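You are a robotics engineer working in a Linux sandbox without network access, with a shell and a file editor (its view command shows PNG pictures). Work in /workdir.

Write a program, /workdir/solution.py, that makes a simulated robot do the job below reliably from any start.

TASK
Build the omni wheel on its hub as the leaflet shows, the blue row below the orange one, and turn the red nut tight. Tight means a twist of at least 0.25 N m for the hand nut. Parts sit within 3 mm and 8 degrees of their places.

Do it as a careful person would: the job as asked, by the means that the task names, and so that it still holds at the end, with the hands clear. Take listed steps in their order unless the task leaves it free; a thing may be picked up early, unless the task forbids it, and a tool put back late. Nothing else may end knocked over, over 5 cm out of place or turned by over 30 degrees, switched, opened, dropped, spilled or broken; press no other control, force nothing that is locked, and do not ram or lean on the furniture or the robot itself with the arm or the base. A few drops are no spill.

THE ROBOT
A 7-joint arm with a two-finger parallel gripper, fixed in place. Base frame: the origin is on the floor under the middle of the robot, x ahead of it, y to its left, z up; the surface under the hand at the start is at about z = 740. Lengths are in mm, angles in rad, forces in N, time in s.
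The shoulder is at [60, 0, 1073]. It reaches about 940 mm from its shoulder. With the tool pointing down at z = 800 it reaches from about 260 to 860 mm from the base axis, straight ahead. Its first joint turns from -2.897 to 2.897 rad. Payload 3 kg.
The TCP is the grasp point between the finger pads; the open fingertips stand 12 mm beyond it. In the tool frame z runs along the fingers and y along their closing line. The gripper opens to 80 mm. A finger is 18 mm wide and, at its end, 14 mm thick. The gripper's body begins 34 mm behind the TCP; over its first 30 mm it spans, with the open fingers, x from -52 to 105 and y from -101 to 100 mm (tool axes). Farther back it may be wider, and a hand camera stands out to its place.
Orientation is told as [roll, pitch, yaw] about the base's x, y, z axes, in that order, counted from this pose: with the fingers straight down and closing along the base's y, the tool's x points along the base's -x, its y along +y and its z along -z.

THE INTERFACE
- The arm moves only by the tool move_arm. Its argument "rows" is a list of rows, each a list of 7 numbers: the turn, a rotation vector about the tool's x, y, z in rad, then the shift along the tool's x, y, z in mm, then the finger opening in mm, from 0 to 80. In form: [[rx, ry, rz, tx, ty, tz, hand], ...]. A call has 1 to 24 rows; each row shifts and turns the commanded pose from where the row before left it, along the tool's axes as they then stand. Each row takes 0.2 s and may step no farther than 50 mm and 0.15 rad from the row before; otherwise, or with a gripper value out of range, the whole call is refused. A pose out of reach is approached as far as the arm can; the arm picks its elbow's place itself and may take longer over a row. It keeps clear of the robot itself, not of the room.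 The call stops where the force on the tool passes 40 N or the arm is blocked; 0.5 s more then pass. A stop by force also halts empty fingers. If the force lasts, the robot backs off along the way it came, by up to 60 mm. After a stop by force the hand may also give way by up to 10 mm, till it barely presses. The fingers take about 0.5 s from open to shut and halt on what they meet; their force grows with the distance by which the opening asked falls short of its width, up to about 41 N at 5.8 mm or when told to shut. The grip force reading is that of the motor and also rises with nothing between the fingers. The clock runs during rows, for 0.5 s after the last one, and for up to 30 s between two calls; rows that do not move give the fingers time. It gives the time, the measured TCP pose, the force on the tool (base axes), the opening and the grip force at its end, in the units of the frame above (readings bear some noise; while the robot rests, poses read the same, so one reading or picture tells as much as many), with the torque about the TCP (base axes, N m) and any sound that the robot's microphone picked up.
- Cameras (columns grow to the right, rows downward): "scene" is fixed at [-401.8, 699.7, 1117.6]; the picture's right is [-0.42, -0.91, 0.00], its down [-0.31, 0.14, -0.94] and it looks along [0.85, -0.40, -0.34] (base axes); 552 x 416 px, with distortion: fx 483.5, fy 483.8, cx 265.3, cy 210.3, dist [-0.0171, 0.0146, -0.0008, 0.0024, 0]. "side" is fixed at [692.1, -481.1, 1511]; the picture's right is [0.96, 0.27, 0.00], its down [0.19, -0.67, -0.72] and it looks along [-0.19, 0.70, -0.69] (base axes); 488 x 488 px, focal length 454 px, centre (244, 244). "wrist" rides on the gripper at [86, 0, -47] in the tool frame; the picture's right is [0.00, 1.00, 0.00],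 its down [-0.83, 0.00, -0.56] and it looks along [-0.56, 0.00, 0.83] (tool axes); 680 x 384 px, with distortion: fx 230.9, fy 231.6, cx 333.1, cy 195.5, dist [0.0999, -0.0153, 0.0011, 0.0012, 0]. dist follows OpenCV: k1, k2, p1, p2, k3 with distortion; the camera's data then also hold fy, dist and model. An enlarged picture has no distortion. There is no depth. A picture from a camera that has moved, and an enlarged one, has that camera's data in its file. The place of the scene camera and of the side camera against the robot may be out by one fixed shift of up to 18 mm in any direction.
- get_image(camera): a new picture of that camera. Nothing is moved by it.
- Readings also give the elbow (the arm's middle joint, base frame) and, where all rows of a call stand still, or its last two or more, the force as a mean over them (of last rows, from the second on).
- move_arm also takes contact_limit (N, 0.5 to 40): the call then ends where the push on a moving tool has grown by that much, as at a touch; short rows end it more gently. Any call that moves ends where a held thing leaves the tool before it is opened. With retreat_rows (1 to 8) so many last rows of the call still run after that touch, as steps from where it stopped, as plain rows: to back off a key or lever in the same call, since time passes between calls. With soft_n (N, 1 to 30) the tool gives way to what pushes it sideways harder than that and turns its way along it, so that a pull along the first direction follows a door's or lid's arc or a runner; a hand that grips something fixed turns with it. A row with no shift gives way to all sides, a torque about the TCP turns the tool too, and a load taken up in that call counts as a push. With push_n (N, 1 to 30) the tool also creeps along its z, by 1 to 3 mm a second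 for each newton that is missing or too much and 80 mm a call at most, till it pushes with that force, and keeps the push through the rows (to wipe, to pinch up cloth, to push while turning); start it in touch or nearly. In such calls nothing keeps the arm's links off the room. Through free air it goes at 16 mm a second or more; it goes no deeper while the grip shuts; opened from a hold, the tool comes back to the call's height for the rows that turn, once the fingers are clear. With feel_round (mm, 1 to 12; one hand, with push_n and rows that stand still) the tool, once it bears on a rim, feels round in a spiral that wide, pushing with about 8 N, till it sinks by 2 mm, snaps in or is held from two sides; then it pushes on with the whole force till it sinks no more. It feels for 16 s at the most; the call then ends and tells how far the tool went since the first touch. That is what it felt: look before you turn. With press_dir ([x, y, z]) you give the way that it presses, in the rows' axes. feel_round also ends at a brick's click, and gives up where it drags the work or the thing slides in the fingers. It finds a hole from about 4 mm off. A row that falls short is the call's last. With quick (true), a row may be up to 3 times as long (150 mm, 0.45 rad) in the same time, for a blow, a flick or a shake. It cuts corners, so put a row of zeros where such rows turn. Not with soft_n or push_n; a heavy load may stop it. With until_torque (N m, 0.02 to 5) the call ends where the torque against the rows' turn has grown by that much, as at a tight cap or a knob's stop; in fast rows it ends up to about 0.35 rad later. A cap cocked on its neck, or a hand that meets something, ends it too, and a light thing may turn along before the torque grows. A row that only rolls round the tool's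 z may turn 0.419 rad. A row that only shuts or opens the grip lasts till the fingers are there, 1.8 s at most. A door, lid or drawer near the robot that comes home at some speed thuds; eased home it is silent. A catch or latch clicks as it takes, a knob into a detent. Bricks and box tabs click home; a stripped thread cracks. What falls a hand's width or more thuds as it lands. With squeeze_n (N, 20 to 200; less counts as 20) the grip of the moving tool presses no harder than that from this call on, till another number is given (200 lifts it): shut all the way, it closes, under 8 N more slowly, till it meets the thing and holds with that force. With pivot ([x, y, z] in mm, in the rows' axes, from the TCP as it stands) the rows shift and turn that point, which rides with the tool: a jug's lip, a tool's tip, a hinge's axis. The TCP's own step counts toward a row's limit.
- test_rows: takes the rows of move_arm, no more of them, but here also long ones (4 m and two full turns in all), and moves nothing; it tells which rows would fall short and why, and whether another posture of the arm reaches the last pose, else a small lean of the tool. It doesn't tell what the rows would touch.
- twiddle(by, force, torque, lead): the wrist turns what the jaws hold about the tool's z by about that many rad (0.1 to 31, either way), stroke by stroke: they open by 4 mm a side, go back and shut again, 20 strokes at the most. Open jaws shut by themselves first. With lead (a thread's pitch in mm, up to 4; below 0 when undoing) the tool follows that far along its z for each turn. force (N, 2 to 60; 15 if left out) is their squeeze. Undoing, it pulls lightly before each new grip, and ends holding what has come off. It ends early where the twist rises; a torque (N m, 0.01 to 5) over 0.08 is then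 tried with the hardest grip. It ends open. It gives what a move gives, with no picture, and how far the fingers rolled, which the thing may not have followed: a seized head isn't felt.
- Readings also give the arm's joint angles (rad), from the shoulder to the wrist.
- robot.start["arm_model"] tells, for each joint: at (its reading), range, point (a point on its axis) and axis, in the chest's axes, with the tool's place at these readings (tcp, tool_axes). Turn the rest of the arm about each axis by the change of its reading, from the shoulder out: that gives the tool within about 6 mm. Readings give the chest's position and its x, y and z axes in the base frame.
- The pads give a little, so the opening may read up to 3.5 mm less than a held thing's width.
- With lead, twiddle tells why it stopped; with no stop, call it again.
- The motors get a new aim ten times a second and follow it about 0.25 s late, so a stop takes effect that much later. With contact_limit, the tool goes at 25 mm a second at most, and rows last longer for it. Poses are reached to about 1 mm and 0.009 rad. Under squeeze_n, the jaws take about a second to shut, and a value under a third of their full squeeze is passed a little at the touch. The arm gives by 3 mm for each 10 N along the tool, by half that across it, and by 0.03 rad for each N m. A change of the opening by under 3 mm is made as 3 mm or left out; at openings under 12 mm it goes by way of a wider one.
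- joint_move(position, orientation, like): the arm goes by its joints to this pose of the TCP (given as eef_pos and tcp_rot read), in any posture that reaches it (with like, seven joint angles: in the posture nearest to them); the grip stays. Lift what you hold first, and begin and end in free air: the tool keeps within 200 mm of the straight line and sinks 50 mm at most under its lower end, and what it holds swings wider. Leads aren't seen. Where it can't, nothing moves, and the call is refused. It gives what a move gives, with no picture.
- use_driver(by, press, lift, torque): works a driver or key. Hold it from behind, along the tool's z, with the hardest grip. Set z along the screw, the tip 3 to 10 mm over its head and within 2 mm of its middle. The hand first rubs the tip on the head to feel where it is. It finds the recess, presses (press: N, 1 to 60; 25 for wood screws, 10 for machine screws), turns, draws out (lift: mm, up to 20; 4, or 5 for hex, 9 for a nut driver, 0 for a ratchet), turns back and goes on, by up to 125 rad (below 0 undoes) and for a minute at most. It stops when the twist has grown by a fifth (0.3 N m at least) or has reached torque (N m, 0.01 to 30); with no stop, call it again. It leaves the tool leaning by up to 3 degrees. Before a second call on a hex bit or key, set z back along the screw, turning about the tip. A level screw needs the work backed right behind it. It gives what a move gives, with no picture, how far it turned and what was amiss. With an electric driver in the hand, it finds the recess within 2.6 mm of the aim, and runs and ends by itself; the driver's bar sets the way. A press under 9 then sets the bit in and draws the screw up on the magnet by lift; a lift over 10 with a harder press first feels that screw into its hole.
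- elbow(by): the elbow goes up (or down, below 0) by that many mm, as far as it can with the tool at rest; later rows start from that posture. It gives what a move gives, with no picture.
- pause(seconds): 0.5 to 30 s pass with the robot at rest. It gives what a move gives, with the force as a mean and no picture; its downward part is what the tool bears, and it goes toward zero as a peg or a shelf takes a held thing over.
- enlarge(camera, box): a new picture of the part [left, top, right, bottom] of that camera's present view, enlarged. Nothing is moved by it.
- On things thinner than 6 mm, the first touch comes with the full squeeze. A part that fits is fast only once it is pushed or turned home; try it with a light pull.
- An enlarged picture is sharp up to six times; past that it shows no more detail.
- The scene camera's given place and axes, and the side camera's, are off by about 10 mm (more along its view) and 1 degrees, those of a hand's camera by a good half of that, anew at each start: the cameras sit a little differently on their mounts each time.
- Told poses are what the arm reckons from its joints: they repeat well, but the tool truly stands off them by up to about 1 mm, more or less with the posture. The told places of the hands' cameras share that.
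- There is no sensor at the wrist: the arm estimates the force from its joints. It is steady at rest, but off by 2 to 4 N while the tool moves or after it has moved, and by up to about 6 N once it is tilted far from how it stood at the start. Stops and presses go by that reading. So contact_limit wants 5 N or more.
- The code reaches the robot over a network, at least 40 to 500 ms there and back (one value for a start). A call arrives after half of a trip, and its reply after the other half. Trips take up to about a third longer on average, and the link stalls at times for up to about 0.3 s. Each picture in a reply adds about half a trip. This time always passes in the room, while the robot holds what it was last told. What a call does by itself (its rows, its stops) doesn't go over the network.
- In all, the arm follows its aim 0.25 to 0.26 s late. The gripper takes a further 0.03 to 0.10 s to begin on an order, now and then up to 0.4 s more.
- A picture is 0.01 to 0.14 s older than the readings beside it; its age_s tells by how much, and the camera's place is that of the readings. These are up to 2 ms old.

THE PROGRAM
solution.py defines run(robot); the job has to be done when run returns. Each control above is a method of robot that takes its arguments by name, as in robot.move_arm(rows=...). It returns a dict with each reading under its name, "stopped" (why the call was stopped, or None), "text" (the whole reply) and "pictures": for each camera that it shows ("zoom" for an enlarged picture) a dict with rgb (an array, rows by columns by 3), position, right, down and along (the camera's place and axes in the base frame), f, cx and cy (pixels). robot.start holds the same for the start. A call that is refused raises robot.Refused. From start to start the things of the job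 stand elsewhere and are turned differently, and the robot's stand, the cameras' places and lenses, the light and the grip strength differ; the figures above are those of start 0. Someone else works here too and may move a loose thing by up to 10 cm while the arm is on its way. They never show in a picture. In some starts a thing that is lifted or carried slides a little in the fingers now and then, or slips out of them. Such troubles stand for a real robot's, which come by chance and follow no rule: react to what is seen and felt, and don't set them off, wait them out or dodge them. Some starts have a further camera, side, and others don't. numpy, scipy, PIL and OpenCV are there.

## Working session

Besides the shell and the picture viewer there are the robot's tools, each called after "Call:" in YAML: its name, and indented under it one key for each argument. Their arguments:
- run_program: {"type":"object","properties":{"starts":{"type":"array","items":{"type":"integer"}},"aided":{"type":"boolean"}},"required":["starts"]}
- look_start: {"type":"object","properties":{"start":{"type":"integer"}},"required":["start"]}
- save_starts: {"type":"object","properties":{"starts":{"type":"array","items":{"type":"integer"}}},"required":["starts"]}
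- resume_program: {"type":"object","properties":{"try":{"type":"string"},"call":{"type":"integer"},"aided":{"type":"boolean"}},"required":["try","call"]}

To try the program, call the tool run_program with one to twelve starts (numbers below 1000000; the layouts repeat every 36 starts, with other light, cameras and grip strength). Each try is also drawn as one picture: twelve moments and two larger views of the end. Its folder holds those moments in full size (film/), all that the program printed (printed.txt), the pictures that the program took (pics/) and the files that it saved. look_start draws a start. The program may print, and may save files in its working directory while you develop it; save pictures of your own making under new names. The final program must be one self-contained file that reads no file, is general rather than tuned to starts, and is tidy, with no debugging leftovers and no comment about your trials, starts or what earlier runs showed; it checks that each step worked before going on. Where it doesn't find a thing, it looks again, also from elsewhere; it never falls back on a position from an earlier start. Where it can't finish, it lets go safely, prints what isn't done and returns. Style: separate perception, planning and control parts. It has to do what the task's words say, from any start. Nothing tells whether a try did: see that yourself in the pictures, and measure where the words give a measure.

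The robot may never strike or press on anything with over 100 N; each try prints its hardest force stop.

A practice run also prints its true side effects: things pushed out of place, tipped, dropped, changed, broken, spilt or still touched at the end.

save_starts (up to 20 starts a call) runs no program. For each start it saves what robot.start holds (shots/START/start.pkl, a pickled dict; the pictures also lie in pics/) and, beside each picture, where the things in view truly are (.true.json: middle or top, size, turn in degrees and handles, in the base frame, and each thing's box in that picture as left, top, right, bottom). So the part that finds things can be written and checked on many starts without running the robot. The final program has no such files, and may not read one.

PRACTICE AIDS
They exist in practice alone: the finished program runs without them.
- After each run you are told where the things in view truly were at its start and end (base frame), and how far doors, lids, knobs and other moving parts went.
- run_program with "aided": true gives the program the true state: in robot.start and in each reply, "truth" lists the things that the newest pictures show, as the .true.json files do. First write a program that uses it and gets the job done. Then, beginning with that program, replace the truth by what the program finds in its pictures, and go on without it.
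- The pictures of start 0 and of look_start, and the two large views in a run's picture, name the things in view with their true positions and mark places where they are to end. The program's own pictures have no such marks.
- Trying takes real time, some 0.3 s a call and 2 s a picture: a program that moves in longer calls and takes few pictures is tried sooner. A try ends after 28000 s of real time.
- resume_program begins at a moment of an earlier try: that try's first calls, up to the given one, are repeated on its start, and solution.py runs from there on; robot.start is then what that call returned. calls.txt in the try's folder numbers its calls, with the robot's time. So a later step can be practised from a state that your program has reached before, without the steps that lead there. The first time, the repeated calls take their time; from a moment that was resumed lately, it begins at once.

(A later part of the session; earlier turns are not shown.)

```bash
cd /workdir && for r in runs/01[5-9]_* runs/02[0-3]_*; do grep -h "calib 4" $r/log.txt | tail -1 | sed "s/.*err/${r##*_} /; s/res.*colour//"; done | sort -u -k1,1 | paste - -
```

```text
start0  [ 1.2 -2.9 15.8] [10.4  3.3  0. ]  [179. 156. 123.]	start1  [-2.7 -1.4 -2. ] [  3.8 -11.5  -6.3]  [174. 162. 129.]
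start10  [ 1.5 -7.  -1.2] [-0.1  0.4  0.5]  [168. 158. 128.]	start11  [ 0.7 -1.  -3.1] [-0.8  2.6  0.8]  [189. 143. 102.]
start119  [-0.2 -3.9  1.6] [ 0.7 -6.6 -2.6]  [171. 161. 126.]	start12  [-1.5 -5.8  2.4] [-4.2  5.   3.5]  [172. 160. 129.]
start13  [-0.7  1.2  1. ] [1.3 1.1 2.1]  [168. 154. 123.]	start14  [ 2.  -2.   3.4] [ 9.8  5.5 -0.7]  [170. 155. 120.]
start15  [ 3.8 -1.3 -1.4] [-3.2  1.9 -0.4]  [152. 143. 109.]	start17  [-6.   3.4  4.4] [-10.1  -1.1  -2. ]  [199. 179. 141.]
start18  [-0.3  0.6 10.2] [ 4.3 -1.3 -4.6]  [163. 150. 120.]	start19  [ 5.7  0.9 -3.7] [-8.6  5.1 -3.9]  [185. 171. 132.]
start2  [-8.9  4.6  7.4] [ 2.4 -1.6 -8.8]  [180. 162. 123.]	start20  [ -2.3   4.4 -10.2] [-5.2 -2.1  4.1]  [167. 152. 117.]
start21  [-1.5  3.4  2.6] [-9.1  3.4  5.8]  [174. 158. 125.]	start22  [ 0.3 -0.2  9.1] [8.5 3.  1.2]  [184. 172. 138.]
start23  [-2.1 -5.7 -0.5] [-0.3  1.3  3.5]  [181. 169. 139.]	start24  [-4.9  0.1 -2.8] [5.5 0.  2.7]  [191. 167. 122.]
start25  [-2.5  5.1  3.3] [-2.5 -2.9  1.9]  [157. 148. 122.]	start27  [3.8 1.8 5.2] [-1.2 -3.3 -8.7]  [175. 164. 129.]
start28  [-3.1  2.5  4.7] [3.7 3.1 2.9]  [186. 175. 143.]	start29  [-1.   0.9  6. ] [-7.5 23.3  0.5]  [143. 133. 104.]
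start3  [ -4.7   0.9 -19.4] [-9.7 -0.2 -1.4]  [152. 137. 105.]	start30  [-4.1  3.   5.8] [-7.4  2.5  3.8]  [143. 130. 103.]
start31  [-2.  3. -1.] [3.9 1.9 6.9]  [170. 155. 122.]	start38  [ 0.9 -0.7 -7.5] [-7.9  4.2 -5.4]  [188. 167. 132.]
start39  [ 2.2  8.  -2. ] [ 0.2 -1.1 -3.2]  [169. 159. 126.]	start46  [1.2 2.6 9. ] [1.3 1.6 0.6]  [164. 154. 129.]
start47  [7.9 1.8 5.3] [-5.4 -1.8 -2.8]  [191. 178. 144.]	start49  [-1.  -3.5  1.7] [ 6.6 -1.9 -1.1]  [185. 173. 138.]
start5  [-10.3   0.4  -3.1] [ 3.4 -6.3 -2.6]  [170. 160. 134.]	start6  [-3.  -1.5  7.9] [-6.9 -2.3 -0.1]  [195. 177. 139.]
start8  [  2.6  -1.5 -10.2] [ 1.   7.3 -4.5]  [206. 193. 150.]	start9  [ 2.3 -6.2  7.1] [-10.2   2.7   0.8]  [156. 140. 111.]
```

```bash
cd /workdir; cat dev/build.sh; wc dev/src/*; cat dev/src/1_model.py
```

```text
#!/bin/sh
cd /workdir
if [ "$1" = final ]; then cat dev/src/*.py > solution.py; else cat dev/src/*.py dev/wrap.py > solution.py; fi
python -m pyflakes solution.py 2>/dev/null; python -c "import ast;ast.parse(open('solution.py').read())"
   352   1702  13888 dev/src/1_model.py
   733   4589  37040 dev/src/2_perception.py
   459   2973  22298 dev/src/3_planning.py
   143    611   6162 dev/src/4_control.py
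   660   3022  30214 dev/src/5_job.py
  2347  12897 109602 total
"""Builds the omni wheel on its hub in the leaflet's order and turns the nut tight.

Blue carrier, six rollers, blue cover, orange carrier, six rollers, orange cover, red nut.
The file has five parts: the models of the things, perception, planning, control, and the job.
Lengths are in mm, angles in rad, and poses in the base frame unless said otherwise.
"""
import contextlib
import copy
import functools
import heapq
import itertools
from dataclasses import dataclass, field, replace

import cv2
import numpy as np
from scipy.optimize import least_squares
from scipy.spatial import ConvexHull
from scipy.spatial.transform import Rotation

# ======================================================================================
# Models: geometry, and the shapes of the things
# ======================================================================================

UP = np.array([0.0, 0.0, 1.0])
FINGERS_DOWN = np.diag([-1.0, 1.0, -1.0])
SECTOR = np.pi / 3
DEG = np.pi / 180

TABLE_GUESS = 740.0
PLATE_RADIUS = 74.4
CORE_WIDTH = 58.2                  # across the flats between a plate's spokes
NECK_RADIUS, NECK_WIDTH = 40.5, 13.5
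SLOT_RADIUS, SLOT_SINK = 65.0, 2.7  # a seated roller's axis: from the hub, below the carrier's top
ROLLER_RADIUS = 10.9
FLANGE_HEIGHT = 34.0               # over the table
HEX_LENGTH, SHAFT_LENGTH = 40.5, 63.3  # over the flange
ROW_GAP = 1.0                      # between the blue cover and the orange carrier
TIGHT = 0.25                       # the nut's least twist, in N m
LEAFLET_WIDTH, LEAFLET_HEIGHT = 420.0, 270.0

SHOULDER = np.array([60.0, 0.0, 1073.0])
UPPER_ARM, FOREARM, WRIST_BACK, WRIST_OFFSET = 326.6, 392.8, 207.0, 88.0


def rot(axis, angle):
    """The matrix of a turn about "x", "y" or "z"."""
    i, j = {"x": (1, 2), "y": (2, 0), "z": (0, 1)}[axis]
    matrix = np.eye(3)
    matrix[i, i] = matrix[j, j] = np.cos(angle)
    matrix[j, i], matrix[i, j] = np.sin(angle), -np.sin(angle)
    return matrix


def from_rotvec(vector):
    return Rotation.from_rotvec(vector).as_matrix()


def to_rotvec(matrix):
    return Rotation.from_matrix(matrix).as_rotvec()


def unit(vectors):
    return vectors / np.maximum(np.linalg.norm(vectors, axis=-1, keepdims=True), 1e-9)


def wrap(angle, period=2 * np.pi):
    return (angle + period / 2) % period - period / 2


def both_ways(*values):
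    return sorted({sign * value for value in values for sign in (1, -1)}, key=abs)


def flat_distance(a, b):
    return float(np.hypot(a[0] - b[0], a[1] - b[1]))


class Pose:
    """A place p and axes R (as columns)."""

    def __init__(self, p=(0, 0, 0), R=None):
        self.p = np.array(p, float)
        self.R = np.eye(3) if R is None else np.array(R, float)

    @classmethod
    def level(cls, x, y, z, yaw):
        return cls((x, y, z), rot("z", yaw))

    def __matmul__(self, other):
        return Pose(self.apply(other.p), self.R @ other.R)

    def apply(self, points):
        return np.asarray(points) @ self.R.T + self.p

    def inv(self):
        return Pose(-self.R.T @ self.p, self.R.T)

    def raised(self, height):
        return Pose(self.p + height * UP, self.R)

    def along(self, x=0.0, y=0.0, z=0.0):
        return self @ Pose((x, y, z))

    def turned(self, axis, angle):
        return Pose(self.p, self.R @ rot(axis, angle))

    @property
    def yaw(self):
        return float(np.arctan2(self.R[1, 0], self.R[0, 0]))

    @property
    def tilt(self):
        return float(np.arccos(min(1.0, abs(self.R[2, 2]))))


def regular(count, radius, phase=0.0):
    angles = phase + np.arange(count) * 2 * np.pi / count
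    return np.c_[np.cos(angles), np.sin(angles)] * np.reshape(radius, (-1, 1))


def hexagon(across_flats, phase=0.0):
    """A hexagon with a flat that faces the angle phase."""
    return regular(6, across_flats / np.sqrt(3), phase + SECTOR / 2)


def rectangle(half_x, half_y, y=0.0):
    return np.array([[1, -1], [1, 1], [-1, 1], [-1, -1]]) * [half_x, half_y] + [0.0, y]


def at_height(outline, z):
    return np.c_[outline, np.full(len(outline), z)]


def extrude(outline, bottom, top):
    return np.vstack([at_height(outline, bottom), at_height(outline, top)])


def turn_outline(outline, angle):
    return outline @ rot("z", angle)[:2, :2].T


def spoke_from_half(half):
    """Completes a spoke's outline by mirroring it about the spoke's axis, 30 degrees from x."""
    mirrored = turn_outline(np.array(half) * [1, -1], SECTOR)
    return np.vstack([half, mirrored[::-1]])


def finger_boxes(opening):
    """The fingers' tips and roots as pairs of opposite corners, in the tool's frame."""
    boxes = []
    for side in (1, -1):
        for inner, outer, half, back, front in ((0, 14, 9, -10, 12), (2, 26, 10.5, -34, -10)):
            ys = sorted(side * (opening / 2 + y) for y in (inner, outer))
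            boxes.append((np.array([-half, ys[0], back]), np.array([half, ys[1], front])))
    return boxes


class Solid:
    """A convex body, as the planes that bound it."""

    def __init__(self, corners, planes=None):
        self.corners = corners
        if planes is None:
            planes = np.unique(ConvexHull(corners).equations.round(4), axis=0)
        self.planes = planes
        self.low, self.high = corners.min(0), corners.max(0)

    def placed(self, pose):
        normals = self.planes[:, :3] @ pose.R.T
        return Solid(pose.apply(self.corners), np.c_[normals, self.planes[:, 3] - normals @ pose.p])

    def distance(self, points):
        """The least distance of the points from the body, below 0 inside; never too large."""
        return float((points @ self.planes[:, :3].T + self.planes[:, 3]).max(1).min())


class Prism:
    """A thing with a flat top and upright sides, its origin in the middle of its underside.

    rings are the top's outlines, holes running clockwise; shade names the picture channel
    in which the top is brighter than what lies beside it. rest is the origin's height over what
    the thing lies on, and least_seen the number of outline points that a good fit needs.
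    """

    def __init__(self, rings, height, shade, solids, period, wall=None, spacing=4.0):
        self.rings, self.height, self.shade, self.period = rings, height, shade, period
        self.solids = [Solid(corners) for corners in solids]
        self.wall = wall or height
        self.rest, self.least_seen, self.hole_phase = 0.0, 20, 0.0
        self.radius = max(np.linalg.norm(ring, axis=1).max() for ring in rings)
        points, tangents = [], []
        for ring in rings:
            for a, b in zip(ring, np.roll(ring, -1, 0)):
                count = max(1, int(round(np.linalg.norm(b - a) / spacing)))
                points += [a + (b - a) * (i + 0.5) / count for i in range(count)]
                tangents += [unit(b - a)] * count
        self.points = at_height(np.array(points), height)
        self.tangents = at_height(np.array(tangents), 0.0)
        self.outward = np.cross(self.tangents, UP)
        self.cloud = np.vstack([self.points, self.points * [1, 1, 0]])

    def contour(self, eye):
        """Edge points, tangents, outward normals, and how wide the side below each shows."""
        facing = (unit(eye - self.points) * self.outward).sum(1)
        return self.points, self.tangents, self.outward, self.wall * np.maximum(facing, 0)


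class Barrel:
    """A roller, its origin in its middle and its axle along x."""

    shade, period, rest, height, radius = "dark", np.pi, ROLLER_RADIUS, 0.0, 25.0
    least_seen = 60

    def __init__(self):
        stations = np.linspace(-17.9, 17.9, 15)
        radii = ROLLER_RADIUS - 2.15 * (stations / 18) ** 2
        self.skin = self._revolve([-18.9, *stations, 18.9], [7.2, *radii, 7.2], 60)
        self.rings = [np.vstack([np.c_[stations, -radii], np.c_[stations, radii][::-1]])]
        body = self._revolve(stations[::7], radii[::7] + [1.3, 0.5, 1.3], 8)
        axle = self._revolve([-25, 25], [2, 2], 4)
        self.solids = [Solid(body), Solid(axle)]
        self.cloud = np.vstack([self._revolve(stations, radii, 12), axle])

    @staticmethod
    def _revolve(stations, radii, count):
        return np.vstack([np.c_[np.full(count, s), regular(count, r)]
                          for s, r in zip(stations, radii)])

    def contour(self, eye, count=90):
        """The outline as it is seen from eye; see Prism.contour."""
        sight = unit(-eye)
        right = unit(np.cross(sight, [0.1, 0.99, 0.1] if abs(sight[1]) < 0.8 else UP))
        rays = self.skin - eye
        flat = np.c_[rays @ right, rays @ np.cross(sight, right)] / (rays @ sight)[:, None]
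        order = cv2.convexHull((flat * 1000).astype(np.float32), returnPoints=False).ravel()
        order = np.r_[order, order[0]]
        run = np.r_[0, np.cumsum(np.linalg.norm(np.diff(flat[order], axis=0), axis=1))]
        marks = (np.arange(count) + 0.5) * run[-1] / count
        piece = np.searchsorted(run, marks) - 1
        a, b = self.skin[order[piece]], self.skin[order[piece + 1]]
        points = a + (b - a) * ((marks - run[piece]) / np.diff(run)[piece])[:, None]
        outward = unit(np.cross(b - a, points - eye))
        outward *= np.sign((outward * points).sum(1, keepdims=True))
        return points, unit(b - a), outward, np.zeros(count)


class HeldBarrel(Barrel):
    """A roller in the fingers, where the bright end of its pin shows against the barrel."""

    def contour(self, eye, count=90):
        ring = np.c_[np.zeros(24), regular(24, 1.0)]
        pin = 2.0 * ring + [24.7 * np.sign(eye[0]), 0, 0], np.cross(ring, [1, 0, 0]), -ring, np.zeros(24)
        return tuple(np.concatenate(pair) for pair in zip(super().contour(eye, count), pin))


def plate(colour, slotted):
    """A carrier or cover. Its x axis runs through a gap; hole_phase is where its hole has a flat."""
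    side = [(29.1, 9.1), (47.65, 19.95)]
    slot = [(62.65, 19.95), (62.65, 25.9), (67.45, 25.9), (67.45, 19.95)]
    rim = [(71.55, 19.95), (69.97, 25.85), (64.5, 37.1)]
    spoke = spoke_from_half(side + slot * slotted + rim)
    height, hole_phase = (13.6 if slotted else 8.6), (0.0 if colour == "blue" else SECTOR / 2)
    pieces = [hexagon(CORE_WIDTH)] + [turn_outline(spoke_from_half(half), k * SECTOR)
                                      for half in (side, side[1:] + rim) for k in range(6)]
    rings = [np.vstack([turn_outline(spoke, k * SECTOR) for k in range(6)]),
             hexagon(24.5, hole_phase)[::-1]]
    shape = Prism(rings, height, colour, [extrude(p, 0, height) for p in pieces], SECTOR)
    shape.hole_phase = hole_phase
    return shape


ROLLER, HELD_ROLLER = Barrel(), HeldBarrel()
CARRIER = {colour: plate(colour, True) for colour in ("blue", "orange")}
COVER = {colour: plate(colour, False) for colour in ("blue", "orange")}
NUT = Prism([regular(72, 21.28 + 0.62 * np.cos(np.arange(72) * SECTOR)), regular(32, 10.6)[::-1]],
            16.0, "red", [extrude(regular(12, 22.0), 0, 16)], np.pi / 6)
HUB = Prism([hexagon(44.5)], 0.0, "bright",
            [extrude(hexagon(24.2), 0, HEX_LENGTH + 5), extrude(regular(10, 10.3), 0, SHAFT_LENGTH),
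             extrude(regular(12, 33.0), -FLANGE_HEIGHT, 0)], SECTOR, wall=0.1, spacing=2.0)
BASE_FLOOR, RACK_FLOOR = 8.0, 4.0
HUB_BASE = Prism([rectangle(44.5, 59.5)], 6.0, "dark", [extrude(rectangle(45, 60), 0, BASE_FLOOR)],
                 np.pi)
RAIL_PLACES, RAIL_HEIGHT = (-90, -45, -22.5, 22.5, 45, 90), 17.4
RAILS = [rectangle(96, 2, y) for y in RAIL_PLACES]
RACK = Prism(RAILS, RAIL_HEIGHT, "bright", [extrude(rail, 0, RAIL_HEIGHT) for rail in RAILS]
             + [extrude(rectangle(96, 96), 0, RACK_FLOOR)], np.pi, RAIL_HEIGHT - RACK_FLOOR, 8.0)


@dataclass(eq=False)
class Thing:
    """Something that was seen: its shape, its pose and how well the two fit the picture."""
    shape: object
    pose: Pose
    quality: float = 0.0
    view: object = None

    def solids(self):
        return [solid.placed(self.pose) for solid in self.shape.solids]

    def cloud(self):
        return self.pose.apply(self.shape.cloud)

    def become(self, other):
        vars(self).update(vars(other))

    def is_under(self, point, margin=0.0):
        """Whether the point lies over the box that bounds the thing."""
        outside = np.abs(self.pose.inv().apply(point)) - self.shape.cloud.max(0)
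        return bool(outside[:2].max() < margin)

    @property
    def range(self):
        """From how far it was seen."""
        return float(np.linalg.norm(self.pose.p - self.view.eye)) if self.view else 0.0


def roller_seat(carrier, slot):
    """The pose of a roller that lies in one of the carrier's six pairs of slots."""
    return carrier.pose.turned("z", slot * SECTOR) @ Pose(
        (SLOT_RADIUS, 0, carrier.shape.height - SLOT_SINK), rot("z", np.pi / 2))


def best_of(things):
    return max(things, key=lambda thing: thing.quality, default=None)


def solids_of(things):
    return [solid for thing in things if thing is not None for solid in thing.solids()]


@dataclass
class Scene:
    """All that is known of the bench."""
    table: float = TABLE_GUESS
    leaflet: Solid = None
    rack: Thing = None
    base: Thing = None
    hub: Thing = None
    loose: list = field(default_factory=list)
    mounted: list = field(default_factory=list)
    landmarks: list = field(default_factory=list)   # points known to lie on the table
    taken: list = field(default_factory=list)       # spots where something unseen was felt

    def in_rack(self, point):
        return self.rack is not None and self.rack.is_under(point)

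    def floor(self, point):
        """The height of the table, or of the rack or the hub's base on it, under the point."""
        for fixture, height, margin in ((self.rack, RACK_FLOOR, 0.0), (self.base, BASE_FLOOR, 4.0)):
            if fixture is not None and fixture.is_under(point, margin):
                return self.table + height
        return self.table
```

```bash
cd /workdir; sed -n 1,420p dev/src/2_perception.py
```

```text
# ======================================================================================
# Perception: from the wrist camera's pictures to the poses of things
# ======================================================================================

def ramp(values, zero, one):
    return np.clip((values - zero) / (one - zero), 0, 1)


def sample(image, pixels):
    pixels = np.clip(pixels, -1e4, 1e4).astype(np.float32)
    flat = pixels.reshape(pixels.shape[0], -1, 2)
    values = cv2.remap(image, flat[..., 0], flat[..., 1], cv2.INTER_LINEAR,
                       borderMode=cv2.BORDER_REPLICATE)
    return values.reshape(pixels.shape[:-1] + image.shape[2:])


def told_frame(picture):
    axes = np.array([picture["right"], picture["down"], picture["along"]], float).T
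    return Pose(picture["position"], Rotation.from_matrix(axes).as_matrix())


def project(lens, points):
    """Pixels of points in the camera's frame; points outside its view land outside the picture."""
    x, y = np.moveaxis(points[..., :2] / np.maximum(points[..., 2:], 1e-3), -1, 0)
    k1, k2, p1, p2 = lens.get("dist", np.zeros(4))[:4]
    r2 = np.minimum(x * x + y * y, 4.0)
    gain = 1 + k1 * r2 + k2 * r2 * r2
    x, y = np.clip(x, -20, 20), np.clip(y, -20, 20)
    u = x * gain + 2 * p1 * x * y + p2 * (r2 + 2 * x * x)
    v = y * gain + p1 * (r2 + 2 * y * y) + 2 * p2 * x * y
    return np.stack([u * lens["f"] + lens["cx"], v * lens.get("fy", lens["f"]) + lens["cy"]], -1)


class Camera:
    """The wrist camera: its lens, its told mount, the error of that, and the table's colour."""

    def __init__(self, picture, tool):
        self.lens = picture
        self.told_mount = tool.inv() @ told_frame(picture)
        self.error = Pose()
        self.table_colour = np.median(picture["rgb"].reshape(-1, 3), 0)

    @property
    def mount(self):
        return self.told_mount @ self.error

    def box_around(self, tool, points):
        """The part of the picture that shows the points, or None if it shows too little of them."""
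        height, width = self.lens["rgb"].shape[:2]
        pixels = project(self.lens, (tool @ self.mount).inv().apply(points))
        low = np.maximum(pixels.min(0), 0)
        high = np.minimum(pixels.max(0), [width, height])
        return None if (high - low).min() < 16 else [int(v) for v in (*low, *high)]


class View:
    """One picture with its geometry, and its colours as multiples of the table's colour."""

    def __init__(self, camera, picture, opening):
        self.camera, self.picture, self.opening = camera, picture, opening
        self.told = told_frame(picture)
        self.tool = self.told @ camera.told_mount.inv()
        self.refresh()

    def refresh(self):
        """Takes over the camera's present calibration."""
        self.frame = self.told @ self.camera.error
        self.eye = self.frame.p
        self.colour = (self.picture["rgb"] / self.camera.table_colour).astype(np.float32)
        self._channels = {}
        self.clear = np.ones(self.colour.shape[:2], np.float32)
        self.clear[[0, 1, -2, -1]] = self.clear[:, [0, 1, -2, -1]] = 0
        for low, high in finger_boxes(self.opening):
            corners = np.array(list(itertools.product(*zip(low - 1.0, high + 1.0))))
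            self.blank(self.clear, self.tool.apply(corners))

    def project(self, points):
        return project(self.picture, self.frame.inv().apply(points))

    def rays(self, pixels):
        lens = self.picture
        matrix = np.array([[lens["f"], 0, lens["cx"]], [0, lens.get("fy", lens["f"]), lens["cy"]],
                           [0, 0, 1]], float)
        flat = cv2.undistortPoints(np.array(pixels, float)[:, None], matrix,
                                   np.array(lens.get("dist", np.zeros(5)), float))
        return unit(at_height(flat[:, 0], 1.0) @ self.frame.R.T)

    def blank(self, mask, corners):
        """Zeroes the mask where the convex body with these corners shows."""
        steps = np.linspace(0, 1, 7)[:, None, None, None]
        points = (corners[:, None] * steps + corners * (1 - steps)).reshape(-1, 3)
        points = self.frame.inv().apply(points)
        points = points[points[:, 2] > 0.15 * np.linalg.norm(points, axis=1)]
        if len(points) > 2:
            hull = cv2.convexHull(project(self.picture, points).round().astype(np.int32))
            cv2.fillConvexPoly(mask, hull, 0)

    def without(self, solids):
        """The same view with these bodies masked out."""
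        view = copy.copy(self)
        view.clear = self.clear.copy()
        for solid in solids:
            self.blank(view.clear, solid.corners)
        return view

    def shows(self, points):
        return sample(self.clear, self.project(points)) > 0.99

    def channel(self, shade, blur):
        if (shade, blur) not in self._channels:
            r, g, b = np.moveaxis(self.colour, -1, 0)
            image = {"blue": lambda: (b - r) / 1.5, "orange": lambda: r - (g + b) / 2,
                     "red": lambda: r - 2 * g, "bright": lambda: (r + g + b) / 4,
                     "dark": lambda: -np.sqrt((r + g + b) / 1.5)}[shade]()
            self._channels[shade, blur] = cv2.GaussianBlur(image, (0, 0), blur)
        return self._channels[shade, blur]


# ---- Exact poses: a shape's outline is laid on the edges in the pictures ----

def trace(shape, pose, view):
    """The outline's points, pixels, normals in the picture and pixel motion per mm along these."""
    local, tangents, outward, side = shape.contour(pose.inv().apply(view.eye))
    points = pose.apply(local)
    pixels = view.project(points)
    jacobian = np.stack([view.project(points + 0.01 * e) - pixels for e in np.eye(3)], -1) / 0.01
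    run = np.einsum("nij,nj->ni", jacobian, tangents @ pose.R.T)
    normals = unit(run[:, ::-1] * [1, -1])
    slope = np.einsum("ni,nij->nj", normals, jacobian)
    sign = np.sign((slope * (outward @ pose.R.T)).sum(1, keepdims=True))
    keep = (sample(view.clear, pixels) > 0.99) & (sign[:, 0] != 0)
    return local[keep], pixels[keep], (normals * sign)[keep], (slope * sign)[keep], side[keep]


def edge_strength(view, shade, pixels, normals, width):
    """By how much the channel falls across the pixels, along the normals."""
    width = 2 ** (round(2 * np.log2(max(width, 1.0))) / 2)
    image = view.channel(shade, width / 1.5)
    return sample(image, pixels - width * normals) - sample(image, pixels + width * normals)


@dataclass
class Matches:
    """Outline points (shape's frame), each with the plane of sight in which its edge was seen."""
    points: np.ndarray
    normals: np.ndarray
    offsets: np.ndarray
    sought: int
    pixel: float

    def misses(self, pose):
        return (pose.apply(self.points) * self.normals).sum(1) - self.offsets


def match_edges(shape, pose, view, reach):
    """Seeks the edge for each outline point, up to reach mm to either side."""
    local, pixels, normals, slope, side = trace(shape, pose, view)
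    scale = np.linalg.norm(slope, axis=1)
    pixel = 1 / np.median(scale) if len(scale) else 1.0
    reach = max(reach, 2.5 * pixel)
    keep = (side < 0.8 * pixel) | (side > 1.2 * reach)    # else the side's foot could be mistaken
    if keep.sum() < 8:
        return Matches(np.zeros((0, 3)), np.zeros((0, 3)), np.zeros(0), 0, pixel)
    local, pixels, normals, slope, scale = (a[keep] for a in (local, pixels, normals, slope, scale))
    glossy = shape is ROLLER and pixel < 0.25   # from close by, its rim may outshine what is behind
    width = min(reach / pixel / 4, 2.8 if glossy else np.inf)
    count = round(3 * reach / pixel / width)
    steps = np.linspace(-1, 1, 2 * count + 1)
    track = pixels[:, None] + steps[:, None] * reach / pixel * normals[:, None]
    strength = edge_strength(view, shape.shade, track, normals[:, None], width)
    strength = np.maximum(strength, -0.7 * strength) if glossy else strength
    best = 1 + np.argmax((strength * (1 - 0.4 * steps ** 2))[:, 1:-1], 1)
    rows = np.arange(len(best))
    before, peak, after = (strength[rows, best + i] for i in (-1, 0, 1))
    fine = np.clip(0.5 * (before - after) / np.minimum(before - 2 * peak + after, -1e-9), -1, 1)
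    shift = (steps[best] + fine / count) * reach / pixel / scale
    found = (peak > 0.04) & (peak > 1.25 * strength.min(1)) & (np.abs(fine) < 1)
    found &= sample(view.clear, track[rows, best]) > 0.99
    planes = unit(slope)
    offsets = (pose.apply(local) * planes).sum(1) + shift
    return Matches(local[found], planes[found], offsets[found], len(best), pixel)


def fit_pose(shape, guess, views, spread, reaches=(2.5, 1.2, 0.6), start=None):
    """Fits the shape to the views. spread: how far the pose may be from guess, in guess's axes."""
    pose, prior = start or guess, np.kron(np.eye(2), guess.R.T) / np.reshape(spread, (6, 1))
    for reach in reaches:
        matches = [match_edges(shape, pose, view, reach) for view in views]
        for _ in range(5):
            normal = prior.T @ prior
            pull = normal @ np.r_[pose.p - guess.p, to_rotvec(pose.R @ guess.R.T)]
            for match in matches:
                miss = match.misses(pose)
                weight = 1 / (1 + (miss / max(reach / 2.5, match.pixel)) ** 2) ** 2
                weight *= 40 / max(match.sought, 40) / max(0.08, 0.4 * match.pixel) ** 2
                rows = np.c_[match.normals, np.cross(match.points @ pose.R.T, match.normals)]
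                normal = normal + rows.T @ (rows * weight[:, None])
                pull = pull + rows.T @ (miss * weight)
            step = -np.linalg.solve(normal, pull)
            pose = Pose(pose.p + step[:3], from_rotvec(step[3:]) @ pose.R)
    leeway = min(0.45, 0.6 * reaches[-1] + 0.1)
    quality = min((np.abs(match.misses(pose)) < max(leeway, 0.8 * match.pixel)).sum()
                  / max(match.sought, shape.least_seen) for match in matches)
    return Thing(shape, pose, float(quality), views[-1])


def search_pose(shape, guess, view, spans, step):
    """The shape where it has the best contrast, on a grid of shifts and turns in guess's axes."""
    local, _, normals, slope, _ = trace(shape, guess, view)
    if len(local) < 8:
        return Thing(shape, guess)
    thin = max(1, len(local) // (30 if shape is ROLLER else 70))
    share = min(1.0, len(local) / shape.least_seen)
    local, normals = local[::thin], normals[::thin]
    sizes = np.r_[[step] * 3, [step / shape.radius] * 3]
    counts = np.ceil(np.array(spans) / sizes).astype(int)
    grid = np.mgrid[tuple(slice(-n, n + 1) for n in counts)].reshape(6, -1).T * sizes
    turns = from_rotvec(grid[:, 3:])
    pixels = view.project(guess.apply(local @ turns.transpose(0, 2, 1) + grid[:, None, :3]))
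    width = 0.8 * step * np.median(np.linalg.norm(slope, axis=1))
    strength = np.clip(edge_strength(view, shape.shade, pixels, normals, width), -0.1, 0.45)
    contrast = (strength * sample(view.clear, pixels)).mean(1) * share
    best = np.argmax(contrast)
    return Thing(shape, guess @ Pose(grid[best, :3], turns[best]), float(contrast[best]), view)


def on_table(shift=10.0, lift=0.5, turn=0.3):
    """The spread of a thing that lies flat."""
    return shift, shift, lift, 0.002, 0.002, turn


ANY_ROLLER_POSE = 10.0, 10.0, 5.0, 0.01, 0.15, 0.3


def upright(roller_pose, up=UP):
    """The same roller, rolled about its axle until its z axis is nearest to up."""
    axle = roller_pose.R[:, 0]
    side = unit(np.cross(up, axle))
    return Pose(roller_pose.p, np.c_[axle, side, np.cross(axle, side)])


def has_slots(thing):
    """Whether a plate is darker where a carrier has its slots than on the top beside them."""
    def brightness(spot):
        points = thing.pose.apply(at_height(np.vstack(
            [turn_outline(np.array([spot, (spot[0], -spot[1])]), k * SECTOR) for k in range(6)]),
            thing.shape.height))
        values = sample(thing.view.channel("bright", 0.7), thing.view.project(points))
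        return np.where(thing.view.shows(points), values, np.nan)

    ratios = brightness((SLOT_RADIUS, 23.5)) / brightness((63.0, 30.0))
    ratios = ratios[np.isfinite(ratios)]
    return len(ratios) > 0 and np.median(np.abs(np.log(ratios))) > 0.13


def calibrate(camera, sightings, table):
    """Sets the camera's error so that the sightings agree on one plate on the table. Gives that."""
    sets = []
    for thing in sightings:
        match = match_edges(thing.shape, thing.pose, thing.view, 0.6)
        good = np.abs(match.misses(thing.pose)) < max(0.45, match.pixel)
        sets.append((thing.view.told, match.points[good], match.normals[good] @ thing.view.frame.R))

    def unpack(x):
        axes = rot("z", x[9]) @ from_rotvec([*x[10:], 0])
        return Pose(x[:3], from_rotvec(x[3:6])), Pose(x[6:9], axes)

    def misses(x):
        error, pose = unpack(x)
        seen = [(((told @ error).inv() @ pose).apply(points) * normals).sum(1)
                * np.sqrt(10 / len(points)) / 0.3 for told, points, normals in sets]
        priors = [x[:3] / 10, x[3:6] / 0.02, x[10:] / 0.002, (x[8:9] - table) / 0.02]
        return np.concatenate(seen + priors)

    first = sightings[0]
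    start = np.r_[np.zeros(6), first.pose.p, first.pose.yaw, 0, 0]
    camera.error, pose = unpack(least_squares(misses, start, x_scale="jac").x)
    for thing in sightings:
        thing.view.refresh()
        thing.become(fit_pose(thing.shape, pose, [thing.view], (3, 3, 3, 0.02, 0.02, 0.05)))
    return Thing(first.shape, pose, view=first.view)


def sight_plate(closeups):
    """Exact sightings of one plate by an uncalibrated camera, from pairs of rough plate and view."""
    colour, spread = closeups[0][0].shape.shade, (15, 15, 15, 0.02, 0.02, 0.2)
    fits = {CARRIER[colour]: [], COVER[colour]: []}
    for (rough, view), shape in itertools.product(closeups, fits):
        turns = np.round((closeups[0][0].pose.yaw - rough.pose.yaw) / SECTOR)
        guess = rough.pose.turned("z", turns * SECTOR)
        start = search_pose(shape, guess, view, (18, 18, 18, 0, 0, 0.08), 3.0).pose
        fits[shape].append(fit_pose(shape, guess, [view], spread, (4, 2.5, 1.2, 0.6), start))
    slotted = np.mean([has_slots(thing) for thing in fits[CARRIER[colour]]]) > 0.5
    return [thing for thing in fits[(CARRIER if slotted else COVER)[colour]] if thing.quality > 0.5]


def table_colour(views, plates):
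    """The median colour of the table round the plates."""
    colours = []
    for view, thing in itertools.product(views, plates):
        ring = thing.pose.apply(at_height(regular(40, PLATE_RADIUS + 30), 0.0))
        colours += list(sample(view.picture["rgb"], view.project(ring))[view.shows(ring)])
    return np.median(colours, 0)


# ---- Rough places: outlines are matched to a map of colours, drawn as from above ----

def evidence(view, what):
    """How much each pixel looks like the material, from 0 to 1."""
    r, g, b = np.moveaxis(cv2.GaussianBlur(view.colour, (0, 0), 0.8) + 0.02, -1, 0)
    cold, warm = (b - r) / (b + r), (r - g) / (r + g)
    if what == "blue":
        return ramp(cold, 0.28, 0.42) * ramp((b - g) / (b + g), 0.16, 0.26)
    if what == "orange":
        return ramp(warm, 0.12, 0.22) * ramp(b / g, 1.05, 0.85)
    if what == "red":
        return ramp(warm, 0.25, 0.38) * ramp(b / g, 0.7, 0.9)
    if what == "black":
        return ramp(np.maximum(np.maximum(r, g), b), 0.52, 0.26)
    neutral = ramp(cold, 0.36, 0.28) * ramp(warm, -0.16, -0.1)
    if what == "charcoal":
        return ramp((r + g + b) / 3, 0.68, 0.5) * ramp(cold, -0.02, 0.04) * neutral
    return ramp(cold, 0.05, 0.11) * neutral * ramp(g, 0.3, 0.45)    # light grey


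def match_outline(view, scene, what, rings, z, period, least, cell=2.0, band=8.0):
    """Level poses, best first, at which the outline is filled with the material and rimmed by none."""
    radius = np.linalg.norm(rings[0], axis=1).max()
    span = np.arange(-1.6, 1.6, cell / (view.eye[2] - z)) * (view.eye[2] - z)
    points = np.dstack([*np.meshgrid(span + view.eye[0], span + view.eye[1]),
                        np.full((len(span),) * 2, z)])
    pixels = view.project(points)
    clear = view.clear.copy()
    if scene.leaflet is not None:
        view.blank(clear, scene.leaflet.corners)
    valid = sample(clear, pixels) * (np.linalg.norm(points - view.eye, axis=2) < 2 * (view.eye[2] - z))
    rows, columns = np.flatnonzero(valid.any(1)), np.flatnonzero(valid.any(0))
    if len(rows) < 5 or len(columns) < 5:
        return []
    crop = np.s_[rows[0]:rows[-1] + 1, columns[0]:columns[-1] + 1]
    points, valid = points[crop], valid[crop].astype(np.float32)
    image = sample(evidence(view, what), pixels[crop])
    filled, empty = image * valid, (1 - image) * valid + 0.5 * (1 - valid)
    half = int((radius + band) / cell) + 3
    angles = np.linspace(0, period, max(1, int(period * radius / cell / 2.5)), endpoint=False)
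    scores = []
    for angle in angles:
        inside = np.zeros((2 * half + 1,) * 2, np.uint8)
        cv2.fillPoly(inside, [np.int32((turn_outline(ring, angle) / cell + half) * 16)
                              for ring in rings], 1, shift=4)
        away = cv2.distanceTransform(1 - inside, cv2.DIST_L2, 3) * cell
        rim = ((away > 1.2 * cell) & (away <= band + cell)).astype(np.float32)
        core = cv2.erode(inside, np.ones((3, 3), np.uint8)).astype(np.float32)
        scores.append(cv2.filter2D(filled, -1, core / core.sum(), borderType=cv2.BORDER_CONSTANT)
                      * cv2.filter2D(empty, -1, rim / rim.sum(), borderType=cv2.BORDER_CONSTANT))
    score, turn = np.max(scores, 0), np.argmax(scores, 0)
    found = []
    while score.max() > least and len(found) < 25:
        spot = np.unravel_index(np.argmax(score), score.shape)
        found.append((float(score[spot]), Pose(points[spot], rot("z", angles[turn[spot]]))))
        score[np.linalg.norm(points - points[spot], axis=2) < 0.85 * radius] = 0
    return found


def distinct(things, distance):
    """The best of each group of things that lie within distance of each other."""
    kept = []
    for thing in sorted(things, key=lambda thing: -thing.quality):
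        if all(flat_distance(thing.pose.p, other.pose.p) > distance for other in kept):
            kept.append(thing)
    return kept


def standing(pose, z):
    return Pose([*pose.p[:2], z], pose.R)


def is_on_bench(thing, scene):
    """Whether the table, or the rack or the hub's base on it, shows round the thing."""
    if any(fixture is not None and flat_distance(thing.pose.p, fixture.pose.p) < fixture.shape.radius
           for fixture in (scene.rack, scene.base)):
        return True
    ring = thing.pose.p + at_height(regular(36, thing.shape.radius + 15), -thing.shape.rest)
    colours = sample(thing.view.colour, thing.view.project(ring)) + 0.02
    table = (np.ptp(np.log(colours), axis=1) < 0.16) & (colours.mean(1) > 0.4)
    return table.mean() > 0.3 and 150 < flat_distance(thing.pose.p, SHOULDER) < 1050


def spot_plates(view, scene, colour):
    """The plates of one colour that lie on the table, roughly, and all taken for covers."""
    shape = COVER[colour]
    return [Thing(shape, standing(pose, scene.table), score, view)
            for score, pose in match_outline(view, scene, colour, shape.rings, scene.table + 9,
                                             SECTOR, 0.45, cell=3.0, band=14.0)]


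def identify_plate(rough):
    """The plate exactly, as a carrier or a cover."""
    view, colour = rough.view, rough.shape.shade
    fits = [locate_flat(Thing(kind[colour], rough.pose), [view], 7.0) for kind in (CARRIER, COVER)]
    return fits[0] if has_slots(fits[0]) else fits[1]


def locate_flat(thing, views, span=0.0):
    """A plate's or nut's exact pose. It is taken to lie flat unless the views show otherwise."""
    shape, guess = thing.shape, thing.pose
    spans = span, span, 0, 0, 0, span / shape.radius
    start = search_pose(shape, guess, views[0], spans, 1.5).pose
    found = fit_pose(shape, guess, views, on_table(lift=0.5 * len(views)), start=start)
    if found.quality < 0.6:
        tilted = fit_pose(shape, guess, views, (10, 10, 8, 0.1, 0.1, 0.3), (5, 3, 2, 1, 0.6), start)
        found = tilted if tilted.quality > found.quality + 0.2 else found
    return found


def spot_nuts(view, scene):
    matches = match_outline(view, scene, "red", NUT.rings[:1], scene.table + 12, 0.1, 0.5)
    return [locate_flat(Thing(NUT, standing(pose, scene.floor(pose.p))), [view], 6.0)
```

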